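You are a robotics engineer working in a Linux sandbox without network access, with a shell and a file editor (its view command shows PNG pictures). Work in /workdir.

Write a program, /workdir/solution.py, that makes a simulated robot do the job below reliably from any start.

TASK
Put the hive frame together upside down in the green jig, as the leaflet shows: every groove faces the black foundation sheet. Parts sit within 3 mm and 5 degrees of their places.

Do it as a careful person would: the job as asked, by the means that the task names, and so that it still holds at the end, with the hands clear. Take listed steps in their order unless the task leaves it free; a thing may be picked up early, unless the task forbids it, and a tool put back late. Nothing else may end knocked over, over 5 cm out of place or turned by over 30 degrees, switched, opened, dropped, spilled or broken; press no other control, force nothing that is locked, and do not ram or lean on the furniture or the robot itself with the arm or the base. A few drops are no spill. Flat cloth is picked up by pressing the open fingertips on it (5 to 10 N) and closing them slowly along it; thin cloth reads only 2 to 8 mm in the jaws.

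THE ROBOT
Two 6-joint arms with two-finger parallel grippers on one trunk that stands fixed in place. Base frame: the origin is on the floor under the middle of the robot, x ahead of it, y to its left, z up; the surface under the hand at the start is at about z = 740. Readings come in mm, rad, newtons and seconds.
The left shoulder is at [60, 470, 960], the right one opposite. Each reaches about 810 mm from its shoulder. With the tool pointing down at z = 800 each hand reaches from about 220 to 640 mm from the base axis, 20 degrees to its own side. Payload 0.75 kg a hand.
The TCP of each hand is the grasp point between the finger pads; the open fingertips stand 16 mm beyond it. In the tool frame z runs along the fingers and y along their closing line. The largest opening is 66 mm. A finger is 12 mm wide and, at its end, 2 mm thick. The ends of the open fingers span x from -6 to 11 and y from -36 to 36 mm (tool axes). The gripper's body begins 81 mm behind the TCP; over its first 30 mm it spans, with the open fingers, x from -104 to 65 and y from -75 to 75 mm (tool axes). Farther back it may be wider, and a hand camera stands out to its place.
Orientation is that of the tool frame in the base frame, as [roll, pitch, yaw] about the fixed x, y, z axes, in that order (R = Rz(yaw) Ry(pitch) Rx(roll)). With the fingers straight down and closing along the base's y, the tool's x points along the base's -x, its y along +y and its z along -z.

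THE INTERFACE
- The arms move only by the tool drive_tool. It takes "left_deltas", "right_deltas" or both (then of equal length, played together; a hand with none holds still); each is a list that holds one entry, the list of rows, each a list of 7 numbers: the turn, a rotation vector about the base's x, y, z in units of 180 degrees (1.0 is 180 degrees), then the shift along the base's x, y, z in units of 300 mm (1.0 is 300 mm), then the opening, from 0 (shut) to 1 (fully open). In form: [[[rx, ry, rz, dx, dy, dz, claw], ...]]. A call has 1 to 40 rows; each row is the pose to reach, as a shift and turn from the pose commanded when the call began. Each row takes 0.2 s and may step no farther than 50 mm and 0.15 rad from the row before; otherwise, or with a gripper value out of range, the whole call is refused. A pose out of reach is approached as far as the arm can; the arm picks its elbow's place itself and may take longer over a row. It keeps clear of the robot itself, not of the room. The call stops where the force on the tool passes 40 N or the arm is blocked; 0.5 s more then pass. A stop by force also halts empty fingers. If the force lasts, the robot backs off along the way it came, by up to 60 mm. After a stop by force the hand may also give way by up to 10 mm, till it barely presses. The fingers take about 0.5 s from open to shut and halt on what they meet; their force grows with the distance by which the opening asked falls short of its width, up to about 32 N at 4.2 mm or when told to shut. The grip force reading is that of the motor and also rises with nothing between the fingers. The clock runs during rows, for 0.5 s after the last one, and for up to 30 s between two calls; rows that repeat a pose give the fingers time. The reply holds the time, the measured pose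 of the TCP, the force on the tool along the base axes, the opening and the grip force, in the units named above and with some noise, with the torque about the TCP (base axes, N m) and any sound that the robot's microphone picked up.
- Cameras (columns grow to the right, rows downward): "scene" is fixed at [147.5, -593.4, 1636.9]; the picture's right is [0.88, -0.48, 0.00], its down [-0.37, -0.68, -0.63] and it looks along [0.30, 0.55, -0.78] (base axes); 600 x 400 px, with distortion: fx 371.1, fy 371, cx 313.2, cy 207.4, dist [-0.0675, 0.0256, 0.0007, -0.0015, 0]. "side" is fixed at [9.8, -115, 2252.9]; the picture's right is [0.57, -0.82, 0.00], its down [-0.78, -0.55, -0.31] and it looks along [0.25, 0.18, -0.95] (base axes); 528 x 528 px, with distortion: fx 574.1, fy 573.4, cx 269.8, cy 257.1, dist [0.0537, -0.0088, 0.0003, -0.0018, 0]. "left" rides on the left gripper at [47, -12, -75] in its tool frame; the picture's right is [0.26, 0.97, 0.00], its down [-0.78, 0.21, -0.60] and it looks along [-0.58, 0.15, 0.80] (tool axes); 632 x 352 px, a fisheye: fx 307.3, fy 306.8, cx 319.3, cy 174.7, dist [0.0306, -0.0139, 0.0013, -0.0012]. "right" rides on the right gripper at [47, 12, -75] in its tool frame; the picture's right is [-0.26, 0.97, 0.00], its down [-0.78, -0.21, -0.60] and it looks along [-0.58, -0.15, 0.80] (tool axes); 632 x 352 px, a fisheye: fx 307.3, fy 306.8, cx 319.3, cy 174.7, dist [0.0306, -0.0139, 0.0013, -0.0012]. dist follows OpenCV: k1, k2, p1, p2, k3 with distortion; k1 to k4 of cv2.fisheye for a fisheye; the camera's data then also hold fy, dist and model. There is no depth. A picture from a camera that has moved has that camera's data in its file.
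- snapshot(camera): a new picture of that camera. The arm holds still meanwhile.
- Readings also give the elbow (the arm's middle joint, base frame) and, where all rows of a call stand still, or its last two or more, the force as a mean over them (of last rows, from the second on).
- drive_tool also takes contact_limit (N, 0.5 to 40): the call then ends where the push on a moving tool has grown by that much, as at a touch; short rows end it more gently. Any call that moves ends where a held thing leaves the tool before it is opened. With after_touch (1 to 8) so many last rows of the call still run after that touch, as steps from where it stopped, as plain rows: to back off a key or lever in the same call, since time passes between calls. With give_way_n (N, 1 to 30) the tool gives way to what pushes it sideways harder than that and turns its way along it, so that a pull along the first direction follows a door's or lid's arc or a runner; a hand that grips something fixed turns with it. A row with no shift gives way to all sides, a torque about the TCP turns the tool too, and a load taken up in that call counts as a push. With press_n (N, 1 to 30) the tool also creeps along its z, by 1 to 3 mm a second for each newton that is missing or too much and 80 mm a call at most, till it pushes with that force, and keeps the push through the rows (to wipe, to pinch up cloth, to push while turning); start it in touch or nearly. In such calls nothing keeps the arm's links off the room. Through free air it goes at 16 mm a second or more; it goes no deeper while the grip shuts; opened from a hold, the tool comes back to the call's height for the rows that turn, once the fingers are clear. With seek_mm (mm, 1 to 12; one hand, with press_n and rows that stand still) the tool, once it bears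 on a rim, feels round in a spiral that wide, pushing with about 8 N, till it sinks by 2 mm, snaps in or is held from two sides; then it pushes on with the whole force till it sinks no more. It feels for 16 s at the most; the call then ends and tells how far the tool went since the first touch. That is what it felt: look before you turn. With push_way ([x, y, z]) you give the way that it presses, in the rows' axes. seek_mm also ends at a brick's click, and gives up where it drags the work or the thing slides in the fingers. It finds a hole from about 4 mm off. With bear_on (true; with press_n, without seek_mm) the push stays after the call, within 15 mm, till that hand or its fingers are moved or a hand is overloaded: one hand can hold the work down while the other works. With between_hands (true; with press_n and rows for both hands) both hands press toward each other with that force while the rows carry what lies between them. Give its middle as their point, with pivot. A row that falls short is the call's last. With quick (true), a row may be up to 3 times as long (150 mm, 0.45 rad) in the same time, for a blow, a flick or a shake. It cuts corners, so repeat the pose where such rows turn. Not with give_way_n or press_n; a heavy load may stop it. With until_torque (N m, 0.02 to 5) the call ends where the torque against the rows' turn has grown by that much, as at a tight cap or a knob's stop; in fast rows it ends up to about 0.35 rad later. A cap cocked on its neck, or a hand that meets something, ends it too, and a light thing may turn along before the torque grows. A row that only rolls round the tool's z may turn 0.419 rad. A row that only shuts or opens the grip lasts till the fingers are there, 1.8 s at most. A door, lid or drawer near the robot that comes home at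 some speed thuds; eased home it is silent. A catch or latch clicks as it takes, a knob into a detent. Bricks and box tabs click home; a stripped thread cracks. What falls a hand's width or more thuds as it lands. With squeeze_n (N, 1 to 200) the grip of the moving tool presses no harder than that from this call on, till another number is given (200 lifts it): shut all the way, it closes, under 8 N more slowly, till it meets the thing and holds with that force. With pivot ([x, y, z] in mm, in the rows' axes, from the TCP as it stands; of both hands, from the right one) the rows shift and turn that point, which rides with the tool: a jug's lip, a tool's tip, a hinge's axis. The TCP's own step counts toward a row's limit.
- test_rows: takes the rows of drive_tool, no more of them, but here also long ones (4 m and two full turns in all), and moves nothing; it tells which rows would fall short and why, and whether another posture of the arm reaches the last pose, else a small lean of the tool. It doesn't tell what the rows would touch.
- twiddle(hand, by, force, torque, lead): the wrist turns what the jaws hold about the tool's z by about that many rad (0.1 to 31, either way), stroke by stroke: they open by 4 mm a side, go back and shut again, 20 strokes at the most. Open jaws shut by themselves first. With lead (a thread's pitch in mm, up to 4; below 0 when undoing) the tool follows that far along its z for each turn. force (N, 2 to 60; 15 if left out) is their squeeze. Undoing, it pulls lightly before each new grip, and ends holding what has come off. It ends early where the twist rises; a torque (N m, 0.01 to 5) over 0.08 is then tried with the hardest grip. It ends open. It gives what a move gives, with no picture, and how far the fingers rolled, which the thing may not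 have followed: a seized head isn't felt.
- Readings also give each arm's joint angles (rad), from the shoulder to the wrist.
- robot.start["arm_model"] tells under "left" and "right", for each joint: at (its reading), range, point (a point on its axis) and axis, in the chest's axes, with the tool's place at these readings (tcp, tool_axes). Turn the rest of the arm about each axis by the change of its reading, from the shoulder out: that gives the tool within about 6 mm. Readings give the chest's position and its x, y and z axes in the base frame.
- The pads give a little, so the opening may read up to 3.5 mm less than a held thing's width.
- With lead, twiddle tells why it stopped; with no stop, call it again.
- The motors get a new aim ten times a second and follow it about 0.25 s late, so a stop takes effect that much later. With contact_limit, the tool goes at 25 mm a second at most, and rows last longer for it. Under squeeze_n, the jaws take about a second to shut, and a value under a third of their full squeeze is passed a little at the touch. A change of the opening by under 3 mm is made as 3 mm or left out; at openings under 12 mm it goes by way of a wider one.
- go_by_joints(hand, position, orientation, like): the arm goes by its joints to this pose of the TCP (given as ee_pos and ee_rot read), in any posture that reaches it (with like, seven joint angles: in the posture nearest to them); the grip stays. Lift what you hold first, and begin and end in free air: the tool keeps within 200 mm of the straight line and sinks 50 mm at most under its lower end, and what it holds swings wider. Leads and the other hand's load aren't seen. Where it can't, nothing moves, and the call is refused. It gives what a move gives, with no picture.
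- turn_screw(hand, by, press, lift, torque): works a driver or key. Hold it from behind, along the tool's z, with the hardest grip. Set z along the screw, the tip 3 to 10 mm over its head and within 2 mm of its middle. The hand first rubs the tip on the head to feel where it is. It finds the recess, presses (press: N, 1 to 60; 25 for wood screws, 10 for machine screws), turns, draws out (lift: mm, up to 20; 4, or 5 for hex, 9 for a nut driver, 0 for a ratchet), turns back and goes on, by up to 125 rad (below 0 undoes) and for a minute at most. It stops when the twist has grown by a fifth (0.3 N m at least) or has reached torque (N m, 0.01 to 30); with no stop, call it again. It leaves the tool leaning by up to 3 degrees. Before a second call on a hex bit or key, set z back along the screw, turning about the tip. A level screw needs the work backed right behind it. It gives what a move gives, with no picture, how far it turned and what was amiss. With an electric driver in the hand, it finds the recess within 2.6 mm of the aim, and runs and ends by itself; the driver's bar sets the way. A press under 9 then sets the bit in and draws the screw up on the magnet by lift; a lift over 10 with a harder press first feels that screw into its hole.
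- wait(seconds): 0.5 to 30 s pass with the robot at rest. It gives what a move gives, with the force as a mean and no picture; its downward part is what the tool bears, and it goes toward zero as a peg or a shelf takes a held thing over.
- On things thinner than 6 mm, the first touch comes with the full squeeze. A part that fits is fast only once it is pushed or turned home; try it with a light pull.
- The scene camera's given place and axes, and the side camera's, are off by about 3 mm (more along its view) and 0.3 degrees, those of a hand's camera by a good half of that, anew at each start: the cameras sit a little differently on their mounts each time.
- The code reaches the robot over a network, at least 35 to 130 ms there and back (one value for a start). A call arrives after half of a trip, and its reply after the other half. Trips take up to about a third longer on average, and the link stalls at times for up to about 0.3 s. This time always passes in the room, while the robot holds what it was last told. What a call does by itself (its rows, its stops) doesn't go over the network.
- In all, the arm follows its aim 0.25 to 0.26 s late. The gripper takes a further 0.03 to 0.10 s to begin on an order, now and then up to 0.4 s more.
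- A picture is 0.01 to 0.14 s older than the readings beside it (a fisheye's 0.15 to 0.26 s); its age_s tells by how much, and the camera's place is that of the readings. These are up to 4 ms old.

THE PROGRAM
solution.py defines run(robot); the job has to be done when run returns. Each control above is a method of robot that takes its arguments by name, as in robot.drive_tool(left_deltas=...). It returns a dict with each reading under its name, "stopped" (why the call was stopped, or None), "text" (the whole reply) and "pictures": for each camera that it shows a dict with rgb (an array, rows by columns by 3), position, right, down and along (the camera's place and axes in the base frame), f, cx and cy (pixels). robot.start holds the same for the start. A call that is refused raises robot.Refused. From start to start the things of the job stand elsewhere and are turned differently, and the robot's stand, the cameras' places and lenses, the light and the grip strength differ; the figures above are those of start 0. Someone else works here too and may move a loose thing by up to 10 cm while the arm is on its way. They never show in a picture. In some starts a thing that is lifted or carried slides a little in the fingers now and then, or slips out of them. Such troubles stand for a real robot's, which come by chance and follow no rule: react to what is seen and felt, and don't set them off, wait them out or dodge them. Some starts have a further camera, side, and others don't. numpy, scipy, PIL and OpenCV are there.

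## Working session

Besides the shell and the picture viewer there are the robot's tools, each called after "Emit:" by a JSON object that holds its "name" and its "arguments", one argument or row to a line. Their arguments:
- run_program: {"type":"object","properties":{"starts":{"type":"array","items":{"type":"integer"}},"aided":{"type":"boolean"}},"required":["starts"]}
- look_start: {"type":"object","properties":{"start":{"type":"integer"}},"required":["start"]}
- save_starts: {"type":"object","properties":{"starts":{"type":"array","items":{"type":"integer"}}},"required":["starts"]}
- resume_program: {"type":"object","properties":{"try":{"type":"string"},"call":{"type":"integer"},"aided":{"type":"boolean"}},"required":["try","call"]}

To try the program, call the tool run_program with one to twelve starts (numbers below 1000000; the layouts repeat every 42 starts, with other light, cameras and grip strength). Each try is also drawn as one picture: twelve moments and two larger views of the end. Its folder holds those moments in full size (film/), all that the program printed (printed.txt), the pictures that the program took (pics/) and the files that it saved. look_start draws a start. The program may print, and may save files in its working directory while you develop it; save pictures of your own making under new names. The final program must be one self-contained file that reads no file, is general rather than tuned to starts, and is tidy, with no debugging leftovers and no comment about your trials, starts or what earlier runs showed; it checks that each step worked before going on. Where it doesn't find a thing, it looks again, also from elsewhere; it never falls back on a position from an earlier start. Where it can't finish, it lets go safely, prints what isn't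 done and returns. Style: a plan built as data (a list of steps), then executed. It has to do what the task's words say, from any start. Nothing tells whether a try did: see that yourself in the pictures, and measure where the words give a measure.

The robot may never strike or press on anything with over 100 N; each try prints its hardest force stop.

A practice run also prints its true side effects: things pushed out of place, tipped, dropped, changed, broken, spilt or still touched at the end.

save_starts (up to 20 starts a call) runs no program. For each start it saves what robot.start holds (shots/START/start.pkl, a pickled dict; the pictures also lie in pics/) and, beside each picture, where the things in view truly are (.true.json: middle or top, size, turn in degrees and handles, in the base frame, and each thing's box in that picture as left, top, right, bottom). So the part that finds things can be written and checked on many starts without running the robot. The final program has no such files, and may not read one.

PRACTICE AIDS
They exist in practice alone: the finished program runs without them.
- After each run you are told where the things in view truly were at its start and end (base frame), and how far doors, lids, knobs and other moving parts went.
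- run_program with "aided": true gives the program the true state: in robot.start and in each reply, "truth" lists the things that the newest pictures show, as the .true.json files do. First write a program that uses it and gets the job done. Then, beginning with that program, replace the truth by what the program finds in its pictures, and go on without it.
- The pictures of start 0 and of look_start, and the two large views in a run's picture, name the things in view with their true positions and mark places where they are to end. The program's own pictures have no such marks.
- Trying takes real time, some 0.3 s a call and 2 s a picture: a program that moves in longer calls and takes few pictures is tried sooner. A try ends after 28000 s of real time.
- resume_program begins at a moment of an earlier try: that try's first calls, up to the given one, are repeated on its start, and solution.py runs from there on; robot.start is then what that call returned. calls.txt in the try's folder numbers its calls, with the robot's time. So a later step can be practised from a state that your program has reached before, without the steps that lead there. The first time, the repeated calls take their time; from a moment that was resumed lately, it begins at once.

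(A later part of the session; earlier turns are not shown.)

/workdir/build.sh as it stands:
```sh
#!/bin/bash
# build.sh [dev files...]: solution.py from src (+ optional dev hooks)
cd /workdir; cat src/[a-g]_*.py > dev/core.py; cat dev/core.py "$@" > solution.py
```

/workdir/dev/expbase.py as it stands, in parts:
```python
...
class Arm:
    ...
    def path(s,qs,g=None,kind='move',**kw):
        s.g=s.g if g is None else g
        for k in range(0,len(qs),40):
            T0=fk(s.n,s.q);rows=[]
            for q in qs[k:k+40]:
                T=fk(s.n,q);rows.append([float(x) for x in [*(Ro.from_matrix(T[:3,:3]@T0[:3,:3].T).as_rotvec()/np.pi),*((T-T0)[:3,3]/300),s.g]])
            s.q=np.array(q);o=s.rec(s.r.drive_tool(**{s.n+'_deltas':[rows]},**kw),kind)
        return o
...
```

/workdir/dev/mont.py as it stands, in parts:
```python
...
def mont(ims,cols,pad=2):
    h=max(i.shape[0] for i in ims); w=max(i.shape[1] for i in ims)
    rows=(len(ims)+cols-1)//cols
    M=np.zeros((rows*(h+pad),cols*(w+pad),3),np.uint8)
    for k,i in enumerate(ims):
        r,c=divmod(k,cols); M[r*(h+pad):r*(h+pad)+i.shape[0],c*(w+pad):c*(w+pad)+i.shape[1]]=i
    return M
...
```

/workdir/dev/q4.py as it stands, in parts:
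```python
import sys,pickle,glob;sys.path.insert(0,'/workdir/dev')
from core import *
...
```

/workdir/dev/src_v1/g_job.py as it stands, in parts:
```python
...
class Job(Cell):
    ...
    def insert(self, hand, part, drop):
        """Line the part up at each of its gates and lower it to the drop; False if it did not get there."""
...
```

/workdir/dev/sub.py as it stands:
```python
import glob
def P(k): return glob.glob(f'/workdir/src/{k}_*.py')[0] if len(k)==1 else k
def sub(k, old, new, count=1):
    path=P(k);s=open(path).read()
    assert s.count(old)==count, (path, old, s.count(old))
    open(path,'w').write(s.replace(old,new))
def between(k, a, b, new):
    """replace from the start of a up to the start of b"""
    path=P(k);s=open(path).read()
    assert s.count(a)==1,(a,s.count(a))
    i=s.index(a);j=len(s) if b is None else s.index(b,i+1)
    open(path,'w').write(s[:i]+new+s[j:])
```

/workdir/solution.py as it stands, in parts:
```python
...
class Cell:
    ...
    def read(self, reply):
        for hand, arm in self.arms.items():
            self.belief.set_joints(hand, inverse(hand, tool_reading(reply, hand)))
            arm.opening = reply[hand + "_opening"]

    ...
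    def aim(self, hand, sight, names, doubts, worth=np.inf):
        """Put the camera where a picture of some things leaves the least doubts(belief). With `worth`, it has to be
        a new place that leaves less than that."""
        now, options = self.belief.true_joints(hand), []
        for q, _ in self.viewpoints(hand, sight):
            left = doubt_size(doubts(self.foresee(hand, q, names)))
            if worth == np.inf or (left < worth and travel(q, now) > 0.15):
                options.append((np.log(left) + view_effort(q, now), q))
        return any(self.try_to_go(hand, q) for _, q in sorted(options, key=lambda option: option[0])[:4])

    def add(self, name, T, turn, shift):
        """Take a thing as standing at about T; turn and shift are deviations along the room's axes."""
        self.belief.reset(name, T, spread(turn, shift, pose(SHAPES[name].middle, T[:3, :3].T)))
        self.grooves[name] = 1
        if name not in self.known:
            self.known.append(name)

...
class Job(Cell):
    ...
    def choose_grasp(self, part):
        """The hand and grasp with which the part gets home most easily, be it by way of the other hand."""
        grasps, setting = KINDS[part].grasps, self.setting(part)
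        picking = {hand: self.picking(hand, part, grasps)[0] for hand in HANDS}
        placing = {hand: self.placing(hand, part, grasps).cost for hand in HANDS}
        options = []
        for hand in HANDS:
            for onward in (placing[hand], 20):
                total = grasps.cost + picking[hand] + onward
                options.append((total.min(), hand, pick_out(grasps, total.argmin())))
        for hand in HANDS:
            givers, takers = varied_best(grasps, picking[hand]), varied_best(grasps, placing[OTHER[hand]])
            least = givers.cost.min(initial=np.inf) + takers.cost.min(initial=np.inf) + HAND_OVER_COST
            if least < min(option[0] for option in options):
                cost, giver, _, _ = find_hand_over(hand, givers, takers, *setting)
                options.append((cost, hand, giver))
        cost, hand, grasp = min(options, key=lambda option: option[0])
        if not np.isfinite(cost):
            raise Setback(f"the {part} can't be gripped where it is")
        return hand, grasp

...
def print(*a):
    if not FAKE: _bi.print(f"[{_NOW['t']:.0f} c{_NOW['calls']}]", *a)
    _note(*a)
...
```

```bash
cd /workdir; python3 - <<'EOF'
import sys;sys.path.insert(0,'/workdir/dev')
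from sub import *
sub('f','sorted(options, key=lambda option: option[0])','sorted(options, key=first)')
sub('g','min(options, key=lambda option: option[0])','min(options, key=first)')
sub('g','if least < min(option[0] for option in options):','if least < min(map(first, options)):')
EOF
./build.sh; python3 -m pyflakes solution.py 2>&1 | head; python3 -m pycodestyle --max-line-length=120 solution.py 2>&1 | head; python3 - <<'EOF'
import ast,re,collections
s=open('/workdir/solution.py').read();t=ast.parse(s)
words=collections.Counter(re.findall(r'[A-Za-z_]\w*',s))
names=set()
for n in ast.walk(t):
    if isinstance(n,(ast.FunctionDef,ast.ClassDef)): names.add(n.name)
    if isinstance(n,ast.Name) and isinstance(n.ctx,ast.Store): names.add(n.id)
    if isinstance(n,ast.Attribute) and isinstance(n.ctx,ast.Store): names.add(n.attr)
    if isinstance(n,ast.arg): names.add(n.arg)
    if isinstance(n,ast.alias): names.add((n.asname or n.name).split('.')[-1])
print('once only:',[n for n in names if words[n]<2])
# unused locals / args per function
for f in ast.walk(t):
    if isinstance(f,ast.FunctionDef):
        st={n.id for n in ast.walk(f) if isinstance(n,ast.Name) and isinstance(n.ctx,ast.Store)}|{a.arg for a in f.args.args}
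        ld={n.id for n in ast.walk(f) if isinstance(n,ast.Name) and isinstance(n.ctx,ast.Load)}
        u=st-ld-{'_','self'}
        if u: print(f.name,u)
print(len(s.splitlines()),'lines', max(map(len,s.splitlines())))
print(re.findall(r'open\(|truth|pickle|import \w+',s))
EOF
grep -n -B3 "^# -----" solution.py | grep -v "^--$" | head -60; grep -n "#" solution.py | grep -v "# -----"
```

```text
python3.13: No module named pyflakes
python3.13: No module named pycodestyle
once only: ['run']
find_standing {'score'}
2257 lines 120
['import contextlib', 'import copy', 'import itertools', 'import namedtuple', 'import itemgetter', 'import cv2', 'import numpy', 'import map_coordinates', 'import dijkstra', 'import ConvexHull', 'import Rotation']
27-    """A move did not work out; the step starts afresh from what the cameras show."""
28-
29-
30:# ---------------------------------------------------------------------------------------------------------------------
103-    return np.concatenate([turn, np.broadcast_to(np.eye(3), turn.shape)], -1)
104-
105-
106:# ---------------------------------------------------------------------------------------------------------------------
162-    return (heights[..., 6:] - heights[..., :6]) * 1e4 / FOREARM
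163-
164-
165:# ---------------------------------------------------------------------------------------------------------------------
245-    return hidden
246-
247-
248:# ---------------------------------------------------------------------------------------------------------------------
519-    drops=(0,), rolls=(0, -0.015, 0.015), skews=BAR_SKEWS, groove=Groove(np.array([0, -1.0, 0]), 55))))
520-
521-
522:# ---------------------------------------------------------------------------------------------------------------------
640-        return grey
641-
642-
643:# ---------------------------------------------------------------------------------------------------------------------
954-    """The merit and the pose of the way round, near T, in which a part best fits the views."""
955-    return max((merit(views, shape, *way, known, rng) for way in ways_round(shape, T)), key=first)
956-
957:# ---------------------------------------------------------------------------------------------------------------------
1065-        self.P = (self.P + self.P.T) / 2
1066-
1067-
1068:# ---------------------------------------------------------------------------------------------------------------------
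1309-    return 0.08 * travel(q, now) + 0.1 * strain(q)
1310-
1311-
1312:# ---------------------------------------------------------------------------------------------------------------------
1705-        return True
1706-
1707-
1708:# ---------------------------------------------------------------------------------------------------------------------
31:# Poses: 4 x 4 matrices, singly or in stacks. A twist is a rotation vector followed by a shift.
107:# The arms
166:# Balls (x, y, z, radius) stand in for the arms when clearances and lines of sight are worked out.
249:# The things, each a union of convex pieces
424:# Things that are looked for together, each with its pose over the table in the group's frame.
433:# Where the parts belong, in the jig's frame.
438:# The table, the robot's stand and trunk and the neighbouring work place; then the room that unseen things may take up.
493:# tips: the points that go in first. gate: the height over the seat at which they enter. caught: the height from which
494:# the part slides home by itself. drops, rolls: how high and how aslant it may be let go where the hand can't do better.
495:# skews: how aslant the fingers may take it. leeway: how far aside of its seat it may seem without being out of it.
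523:# Pictures
600:    # In the shade, pale wood may look brown and brown wood dark; the dark sheet may shine brownish or plain grey.
601:    # In full light pale wood looks white, which is of no help in front of the leaflet.
644:# Fitting a shape to a picture. Poses are those of the thing in the camera's frame.
958:# What is known: a Kalman filter over the arms' errors, the cameras' mounts and the things' poses
1069:# Searching for paths, grasps, hand-overs and views. Joint angles here are true ones, not readings.
1313:# Driving the soft arms
1387:    # The model of the room
1409:    # Moving
1561:    # Looking
1686:    # Gripping
1709:# The job
1725:    # Finding things
1867:    # Where the parts belong
1897:    # Choosing grasps
1957:    # Handling a part
```

```bash
cd /workdir; echo >> src/c_vision.py; ./build.sh; sed -n 954,959p solution.py | cut -c1-80; tail -c 300 solution.py; python3 -c "import solution; print('imports')"; cp solution.py dev/solution_v10_clean.py; rm -rf dev/src_v10; cp -r src dev/src_v10; md5sum solution.py
```

```text
    """The merit and the pose of the way round, near T, in which a part best fit
    return max((merit(views, shape, *way, known, rng) for way in ways_round(shap


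# ------------------------------------------------------------------------------
# What is known: a Kalman filter over the arms' errors, the cameras' mounts and 
, Job.stand_back),
]


def run(robot):
    job = Job(robot)
    for number, step in enumerate(PLAN):
        if not job.attempt(*step):
            job.give_up()
            print(f"Not done: {'; '.join(title for title, *_ in PLAN[number:])}.")
            return
    print("The frame is together.")
imports
1850cf0fd9fcec9b552ce59dccfbcecf  solution.py
```

Emit:
{"name": "run_program", "arguments": {
  "starts": [1008,1009,1010,1011,1012,1013,1014,1015,1016,1017,1018,1019]
}}

```text
start 1008: the program ran to its end; ended at 933 s after 391 calls; force stops 0; side effects: none; picture: runs/042_start1008/film.png
truly, at the start (base frame, mm): frame top bar middle [455.0, -320.0, 769.0], turned -102.0 degrees; frame end bar middle [540.0, 299.0, 829.0], turned -106.0 degrees; frame end bar middle [512.0, 203.0, 829.0], turned -106.0 degrees; foundation sheet middle [588.0, 233.0, 820.0], turned -106.0 degrees; frame bottom bar middle [513.0, -332.0, 765.0], turned -102.0 degrees; bar rest middle [484.0, -326.0, 750.0], turned -102.0 degrees
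truly, at the end (base frame, mm): frame top bar middle [540.0, -20.0, 764.0], turned -90.0 degrees; frame end bar middle [540.0, 78.0, 834.0], turned 0.0 degrees; frame end bar middle [540.0, -118.0, 834.0], turned -180.0 degrees; foundation sheet middle [540.0, -20.0, 837.0], turned -90.0 degrees; frame bottom bar middle [540.0, -19.0, 909.0], turned -90.0 degrees; bar rest middle [484.0, -326.0, 750.0], turned -102.0 degrees; frame parts rack middle [554.0, 243.0, 761.0], turned -106.0 degrees
The frame is together.

start 1009: the program ran to its end; ended at 904 s after 363 calls; force stops 0; side effects: none; picture: runs/042_start1009/film.png
truly, at the start (base frame, mm): frame top bar middle [391.0, -316.0, 769.0], turned -60.0 degrees; frame end bar middle [521.0, 271.0, 829.0], turned -60.0 degrees; frame end bar middle [571.0, 184.0, 829.0], turned -60.0 degrees; foundation sheet middle [602.0, 260.0, 820.0], turned -60.0 degrees; frame bottom bar middle [443.0, -286.0, 765.0], turned -60.0 degrees; bar rest middle [417.0, -301.0, 750.0], turned -60.0 degrees; hive frame leaflet middle [718.0, -173.0, 873.0], turned -93.0 degrees
truly, at the end (base frame, mm): frame top bar middle [540.0, -70.0, 764.0], turned 90.0 degrees; frame end bar middle [541.0, 28.0, 834.0], turned 0.0 degrees; frame end bar middle [540.0, -168.0, 834.0], turned 180.0 degrees; foundation sheet middle [541.0, -70.0, 837.0], turned -90.0 degrees; frame bottom bar middle [540.0, -70.0, 909.0], turned 90.0 degrees; bar rest middle [417.0, -301.0, 750.0], turned -60.0 degrees; frame parts rack middle [572.0, 243.0, 761.0], turned -60.0 degrees
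The frame is together.

start 1010: the program ran to its end; ended at 900 s after 366 calls; force stops 0; side effects: none; picture: runs/042_start1010/film.png
truly, at the start (base frame, mm): frame top bar middle [500.0, -321.0, 769.0], turned -118.0 degrees; frame end bar middle [440.0, 312.0, 829.0], turned -115.0 degrees; frame end bar middle [397.0, 222.0, 829.0], turned -115.0 degrees; foundation sheet middle [477.0, 239.0, 820.0], turned -115.0 degrees; frame bottom bar middle [554.0, -349.0, 765.0], turned -118.0 degrees; frame parts rack middle [445.0, 254.0, 761.0], turned -115.0 degrees; bar rest middle [527.0, -335.0, 750.0], turned -118.0 degrees
truly, at the end (base frame, mm): frame top bar middle [541.0, -70.0, 764.0], turned -90.0 degrees; frame end bar middle [541.0, 28.0, 834.0], turned 0.0 degrees; frame end bar middle [540.0, -168.0, 834.0], turned 180.0 degrees; foundation sheet middle [541.0, -71.0, 837.0], turned -90.0 degrees; frame bottom bar middle [541.0, -70.0, 909.0], turned -90.0 degrees; frame parts rack middle [445.0, 254.0, 761.0], turned -115.0 degrees; bar rest middle [527.0, -335.0, 750.0], turned -118.0 degrees
The frame is together.

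start 1011: the program ran to its end; ended at 890 s after 366 calls; force stops 0; side effects: none; picture: runs/042_start1011/film.png
truly, at the start (base frame, mm): frame top bar middle [536.0, -249.0, 769.0], turned -125.0 degrees; frame end bar middle [452.0, 331.0, 829.0], turned -80.0 degrees; frame end bar middle [469.0, 232.0, 829.0], turned -80.0 degrees; foundation sheet middle [525.0, 293.0, 820.0], turned -80.0 degrees; frame bottom bar middle [585.0, -283.0, 765.0], turned -125.0 degrees; frame parts rack middle [490.0, 287.0, 761.0], turned -80.0 degrees
truly, at the end (base frame, mm): frame top bar middle [539.0, 30.0, 764.0], turned -90.0 degrees; frame end bar middle [539.0, 128.0, 834.0], turned 0.0 degrees; frame end bar middle [539.0, -68.0, 834.0], turned 180.0 degrees; foundation sheet middle [539.0, 31.0, 837.0], turned -90.0 degrees; frame bottom bar middle [539.0, 31.0, 909.0], turned -90.0 degrees; frame parts rack middle [490.0, 287.0, 761.0], turned -80.0 degrees; bar rest middle [561.0, -266.0, 750.0], turned -125.0 degrees; queen cell cup middle [510.0, -545.0, 769.0], turned -90.0 degrees
The frame is together.

start 1012: the program ran to its end; ended at 922 s after 395 calls; force stops 0; side effects: none; picture: runs/042_start1012/film.png
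truly, at the start (base frame, mm): frame top bar middle [571.0, -217.0, 769.0], turned -70.0 degrees; frame end bar middle [444.0, 425.0, 829.0], turned -109.0 degrees; frame end bar middle [411.0, 331.0, 829.0], turned -109.0 degrees; foundation sheet middle [489.0, 357.0, 820.0], turned -109.0 degrees; frame bottom bar middle [627.0, -197.0, 765.0], turned -70.0 degrees; frame parts rack middle [456.0, 368.0, 761.0], turned -109.0 degrees
truly, at the end (base frame, mm): frame top bar middle [589.0, 130.0, 764.0], turned -90.0 degrees; frame end bar middle [590.0, 228.0, 835.0], turned -1.0 degrees; frame end bar middle [589.0, 31.0, 835.0], turned 180.0 degrees; foundation sheet middle [590.0, 131.0, 837.0], turned 90.0 degrees; frame bottom bar middle [590.0, 130.0, 909.0], turned -90.0 degrees; frame parts rack middle [456.0, 368.0, 761.0], turned -109.0 degrees; queen cell cup middle [560.0, -445.0, 769.0], turned -90.0 degrees; queen cell cup middle [560.0, -495.0, 769.0], turned -90.0 degrees; queen cell cup middle [620.0, -470.0, 769.0], turned -90.0 degrees; queen cell cup middle [560.0, -545.0, 769.0], turned -90.0 degrees
The frame is together.

start 1013: the program ran to its end; ended at 889 s after 362 calls; force stops 0; side effects: none; picture: runs/042_start1013/film.png
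truly, at the start (base frame, mm): frame top bar middle [443.0, -287.0, 769.0], turned -92.0 degrees; frame end bar middle [429.0, 266.0, 829.0], turned -60.0 degrees; frame end bar middle [478.0, 179.0, 829.0], turned -60.0 degrees; foundation sheet middle [510.0, 255.0, 820.0], turned -60.0 degrees; frame bottom bar middle [503.0, -288.0, 765.0], turned -92.0 degrees; frame parts rack middle [480.0, 238.0, 761.0], turned -60.0 degrees; bar rest middle [473.0, -287.0, 750.0], turned -92.0 degrees
truly, at the end (base frame, mm): frame top bar middle [590.0, -20.0, 764.0], turned -90.0 degrees; frame end bar middle [591.0, 78.0, 835.0], turned 0.0 degrees; frame end bar middle [590.0, -118.0, 835.0], turned 180.0 degrees; foundation sheet middle [591.0, -20.0, 837.0], turned -90.0 degrees; frame bottom bar middle [590.0, -19.0, 909.0], turned -90.0 degrees; bar rest middle [473.0, -287.0, 750.0], turned -92.0 degrees; frame parts rack middle [480.0, 238.0, 761.0], turned -60.0 degrees
Trying to slide in the sheet: the sheet is not in its seat.
The frame is together.

start 1014: the program ran to its end; ended at 1011 s after 400 calls; force stops 0; side effects: none; picture: runs/042_start1014/film.png
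truly, at the start (base frame, mm): frame top bar middle [404.0, -330.0, 769.0], turned -67.0 degrees; frame end bar middle [394.0, 276.0, 829.0], turned -63.0 degrees; frame end bar middle [439.0, 187.0, 829.0], turned -63.0 degrees; foundation sheet middle [474.0, 261.0, 820.0], turned -63.0 degrees; frame bottom bar middle [459.0, -307.0, 765.0], turned -67.0 degrees; frame parts rack middle [443.0, 245.0, 761.0], turned -63.0 degrees; bar rest middle [431.0, -319.0, 750.0], turned -67.0 degrees
truly, at the end (base frame, mm): frame top bar middle [540.0, -20.0, 764.0], turned 90.0 degrees; frame end bar middle [541.0, 78.0, 835.0], turned 0.0 degrees; frame end bar middle [540.0, -118.0, 835.0], turned 180.0 degrees; foundation sheet middle [541.0, -19.0, 837.0], turned -90.0 degrees; frame bottom bar middle [541.0, -21.0, 909.0], turned -90.0 degrees; bar rest middle [431.0, -319.0, 750.0], turned -67.0 degrees; frame parts rack middle [444.0, 245.0, 761.0], turned -63.0 degrees
Trying to slide in the sheet: the sheet left the left hand.
The frame is together.

start 1015: the program ran to its end; ended at 957 s after 404 calls; force stops 0; side effects: none; picture: runs/042_start1015/film.png
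truly, at the start (base frame, mm): frame top bar middle [509.0, -272.0, 769.0], turned -75.0 degrees; frame end bar middle [505.0, 410.0, 829.0], turned -99.0 degrees; frame end bar middle [490.0, 312.0, 829.0], turned -99.0 degrees; foundation sheet middle [562.0, 351.0, 820.0], turned -99.0 degrees; frame bottom bar middle [567.0, -256.0, 765.0], turned -75.0 degrees; frame parts rack middle [527.0, 356.0, 761.0], turned -99.0 degrees; bar rest middle [538.0, -264.0, 750.0], turned -75.0 degrees; hive frame leaflet middle [772.0, 106.0, 873.0], turned -82.0 degrees
truly, at the end (base frame, mm): frame top bar middle [541.0, 80.0, 764.0], turned -90.0 degrees; frame end bar middle [541.0, 179.0, 835.0], turned 0.0 degrees; frame end bar middle [541.0, -18.0, 834.0], turned -180.0 degrees; foundation sheet middle [541.0, 81.0, 837.0], turned -90.0 degrees; frame bottom bar middle [541.0, 80.0, 909.0], turned -90.0 degrees; frame parts rack middle [527.0, 356.0, 761.0], turned -99.0 degrees; queen cell cup middle [510.0, -495.0, 769.0], turned -90.0 degrees; bar rest middle [538.0, -264.0, 750.0], turned -75.0 degrees; queen cell cup middle [510.0, -545.0, 769.0], turned -90.0 degrees; queen cell cup middle [570.0, -520.0, 769.0], turned -90.0 degrees
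The frame is together.

start 1016: the program ran to its end; ended at 932 s after 367 calls; force stops 0; side effects: none; picture: runs/042_start1016/film.png
truly, at the start (base frame, mm): frame top bar middle [395.0, -277.0, 769.0], turned -95.0 degrees; frame end bar middle [444.0, 403.0, 829.0], turned -81.0 degrees; frame end bar middle [461.0, 305.0, 829.0], turned -81.0 degrees; foundation sheet middle [517.0, 364.0, 820.0], turned -81.0 degrees; frame bottom bar middle [455.0, -282.0, 765.0], turned -95.0 degrees; frame parts rack middle [482.0, 359.0, 761.0], turned -81.0 degrees; bar rest middle [425.0, -279.0, 750.0], turned -95.0 degrees; hive frame leaflet middle [740.0, 78.0, 873.0], turned -100.0 degrees
truly, at the end (base frame, mm): frame top bar middle [540.0, 30.0, 764.0], turned -90.0 degrees; frame end bar middle [539.0, 128.0, 834.0], turned 0.0 degrees; frame end bar middle [540.0, -68.0, 834.0], turned -180.0 degrees; foundation sheet middle [539.0, 29.0, 837.0], turned -90.0 degrees; frame bottom bar middle [539.0, 31.0, 909.0], turned -90.0 degrees; bar rest middle [425.0, -279.0, 750.0], turned -95.0 degrees; frame parts rack middle [482.0, 359.0, 761.0], turned -81.0 degrees; queen cell cup middle [510.0, -545.0, 769.0], turned -90.0 degrees
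The frame is together.

start 1017: the program ran to its end; ended at 844 s after 348 calls; force stops 0; side effects: none; picture: runs/042_start1017/film.png
truly, at the start (base frame, mm): frame top bar middle [470.0, -355.0, 769.0], turned -100.0 degrees; frame end bar middle [460.0, 278.0, 829.0], turned -117.0 degrees; frame end bar middle [415.0, 189.0, 829.0], turned -117.0 degrees; foundation sheet middle [496.0, 205.0, 820.0], turned -117.0 degrees; frame bottom bar middle [529.0, -365.0, 765.0], turned -100.0 degrees; frame parts rack middle [465.0, 220.0, 761.0], turned -117.0 degrees; bar rest middle [499.0, -360.0, 750.0], turned -100.0 degrees
truly, at the end (base frame, mm): frame top bar middle [539.0, -20.0, 764.0], turned 90.0 degrees; frame end bar middle [539.0, 78.0, 834.0], turned 0.0 degrees; frame end bar middle [539.0, -118.0, 834.0], turned 180.0 degrees; foundation sheet middle [539.0, -19.0, 837.0], turned -90.0 degrees; frame bottom bar middle [539.0, -20.0, 909.0], turned 90.0 degrees; bar rest middle [499.0, -360.0, 750.0], turned -100.0 degrees; frame parts rack middle [466.0, 219.0, 761.0], turned -118.0 degrees
The frame is together.

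start 1018: the program ran to its end; ended at 976 s after 396 calls; force stops 0; side effects: none; picture: runs/042_start1018/film.png
truly, at the start (base frame, mm): frame top bar middle [442.0, -295.0, 769.0], turned -85.0 degrees; frame end bar middle [555.0, 322.0, 829.0], turned -104.0 degrees; frame end bar middle [531.0, 225.0, 829.0], turned -104.0 degrees; foundation sheet middle [606.0, 258.0, 820.0], turned -104.0 degrees; frame bottom bar middle [502.0, -289.0, 765.0], turned -85.0 degrees; bar rest middle [472.0, -292.0, 750.0], turned -85.0 degrees; hive frame leaflet middle [769.0, -89.0, 873.0], turned -92.0 degrees
truly, at the end (base frame, mm): frame top bar middle [540.0, -20.0, 764.0], turned 90.0 degrees; frame end bar middle [541.0, 78.0, 834.0], turned -1.0 degrees; frame end bar middle [539.0, -118.0, 834.0], turned 180.0 degrees; foundation sheet middle [540.0, -19.0, 837.0], turned 90.0 degrees; frame bottom bar middle [540.0, -19.0, 909.0], turned -91.0 degrees; bar rest middle [472.0, -292.0, 750.0], turned -85.0 degrees; frame parts rack middle [575.0, 265.0, 761.0], turned -104.0 degrees
The frame is together.

start 1019: the program ran to its end; ended at 1018 s after 413 calls; force stops 0; side effects: none; picture: runs/042_start1019/film.png
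truly, at the start (base frame, mm): frame top bar middle [520.0, -205.0, 769.0], turned -117.0 degrees; frame end bar middle [558.0, 418.0, 829.0], turned -83.0 degrees; frame end bar middle [570.0, 319.0, 829.0], turned -83.0 degrees; foundation sheet middle [628.0, 376.0, 820.0], turned -83.0 degrees; frame bottom bar middle [573.0, -233.0, 765.0], turned -117.0 degrees
truly, at the end (base frame, mm): frame top bar middle [540.0, 80.0, 764.0], turned -90.0 degrees; frame end bar middle [541.0, 178.0, 834.0], turned 0.0 degrees; frame end bar middle [540.0, -18.0, 834.0], turned 179.0 degrees; foundation sheet middle [540.0, 79.0, 837.0], turned -90.0 degrees; frame bottom bar middle [540.0, 80.0, 909.0], turned -90.0 degrees; queen cell cup middle [510.0, -495.0, 769.0], turned -90.0 degrees; queen cell cup middle [510.0, -545.0, 769.0], turned -90.0 degrees; frame parts rack middle [593.0, 372.0, 761.0], turned -82.0 degrees; bar rest middle [546.0, -219.0, 750.0], turned -117.0 degrees; queen cell cup middle [570.0, -520.0, 769.0], turned -90.0 degrees
The frame is together.
```

View /workdir/runs/042_start1014/film.png

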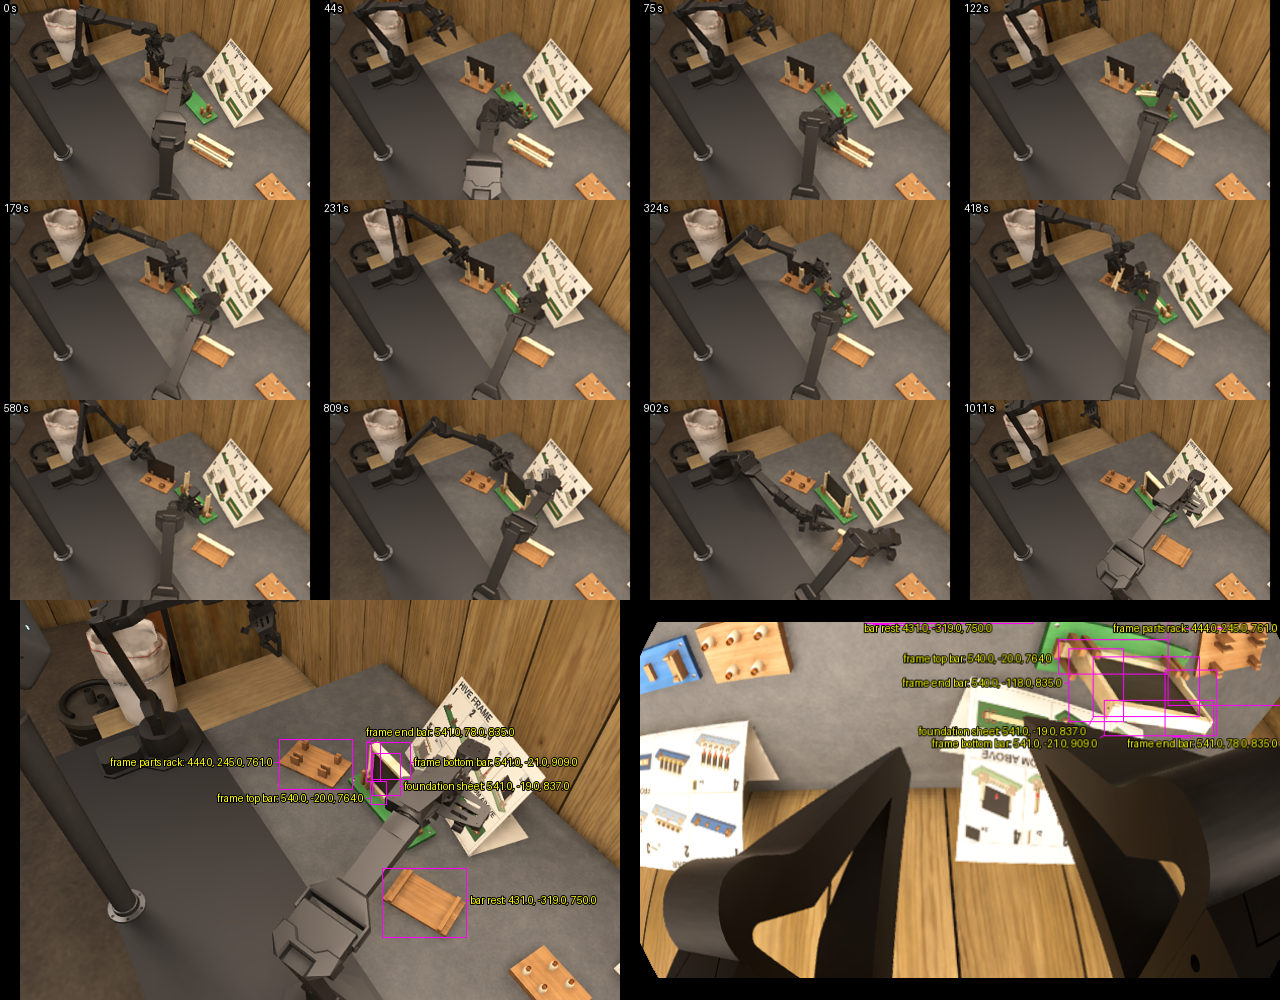

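```bash
cd /workdir; ls runs/042_start1014 runs/042_start1014/film; ls runs/042_start1014/pics | tail -12; cat dev/mont.py
```

```text
runs/042_start1014:
calls.txt
film
film.png
pics
printed.txt
solution.py

runs/042_start1014/film:
00_0s.png
01_44s.png
02_75s.png
03_122s.png
04_179s.png
05_231s.png
06_324s.png
07_418s.png
08_580s.png
09_809s.png
10_902s.png
11_1011s.png
435_left.json
435_left.png
437_left.json
437_left.png
440_right.json
440_right.png
442_left.json
442_left.png
444_left.json
444_left.png
447_left.json
447_left.png
import pickle,sys,numpy as np,cv2
def mont(ims,cols,pad=2):
    h=max(i.shape[0] for i in ims); w=max(i.shape[1] for i in ims)
    rows=(len(ims)+cols-1)//cols
    M=np.zeros((rows*(h+pad),cols*(w+pad),3),np.uint8)
    for k,i in enumerate(ims):
        r,c=divmod(k,cols); M[r*(h+pad):r*(h+pad)+i.shape[0],c*(w+pad):c*(w+pad)+i.shape[1]]=i
    return M
if __name__=='__main__':
    cam=sys.argv[1]; ids=[int(a) for a in sys.argv[3:]]
    ims=[]
    for i in ids:
        s=pickle.load(open(f'shots/{i}/start.pkl','rb'))
        im=s['pictures'][cam]['rgb'][:,:,::-1].copy()
        cv2.putText(im,str(i),(5,20),0,0.7,(0,255,255),2); ims.append(im)
    cv2.imwrite(sys.argv[2],mont(ims,3))
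```

```bash
cd /workdir; cat > dev/lastpics.py <<'EOF'
import sys,glob,cv2;sys.path.insert(0,'/workdir/dev')
from mont import mont
k=int(sys.argv[2]) if len(sys.argv)>2 else 1
ims=[]
for d in sorted(glob.glob(f'/workdir/runs/{sys.argv[1]}_start*')):
    f=sorted(glob.glob(d+'/pics/*.png'),key=lambda p:int(p.split('/')[-1].split('_')[0]))[-k]
    im=cv2.imread(f)[::-1,::-1].copy();cv2.putText(im,d.split('start')[-1],(5,22),0,0.8,(0,255,255),2);ims.append(im)
cv2.imwrite('/workdir/view/a.png',mont(ims,3))
EOF
python3 dev/lastpics.py 042
```

```text
(no output)
```

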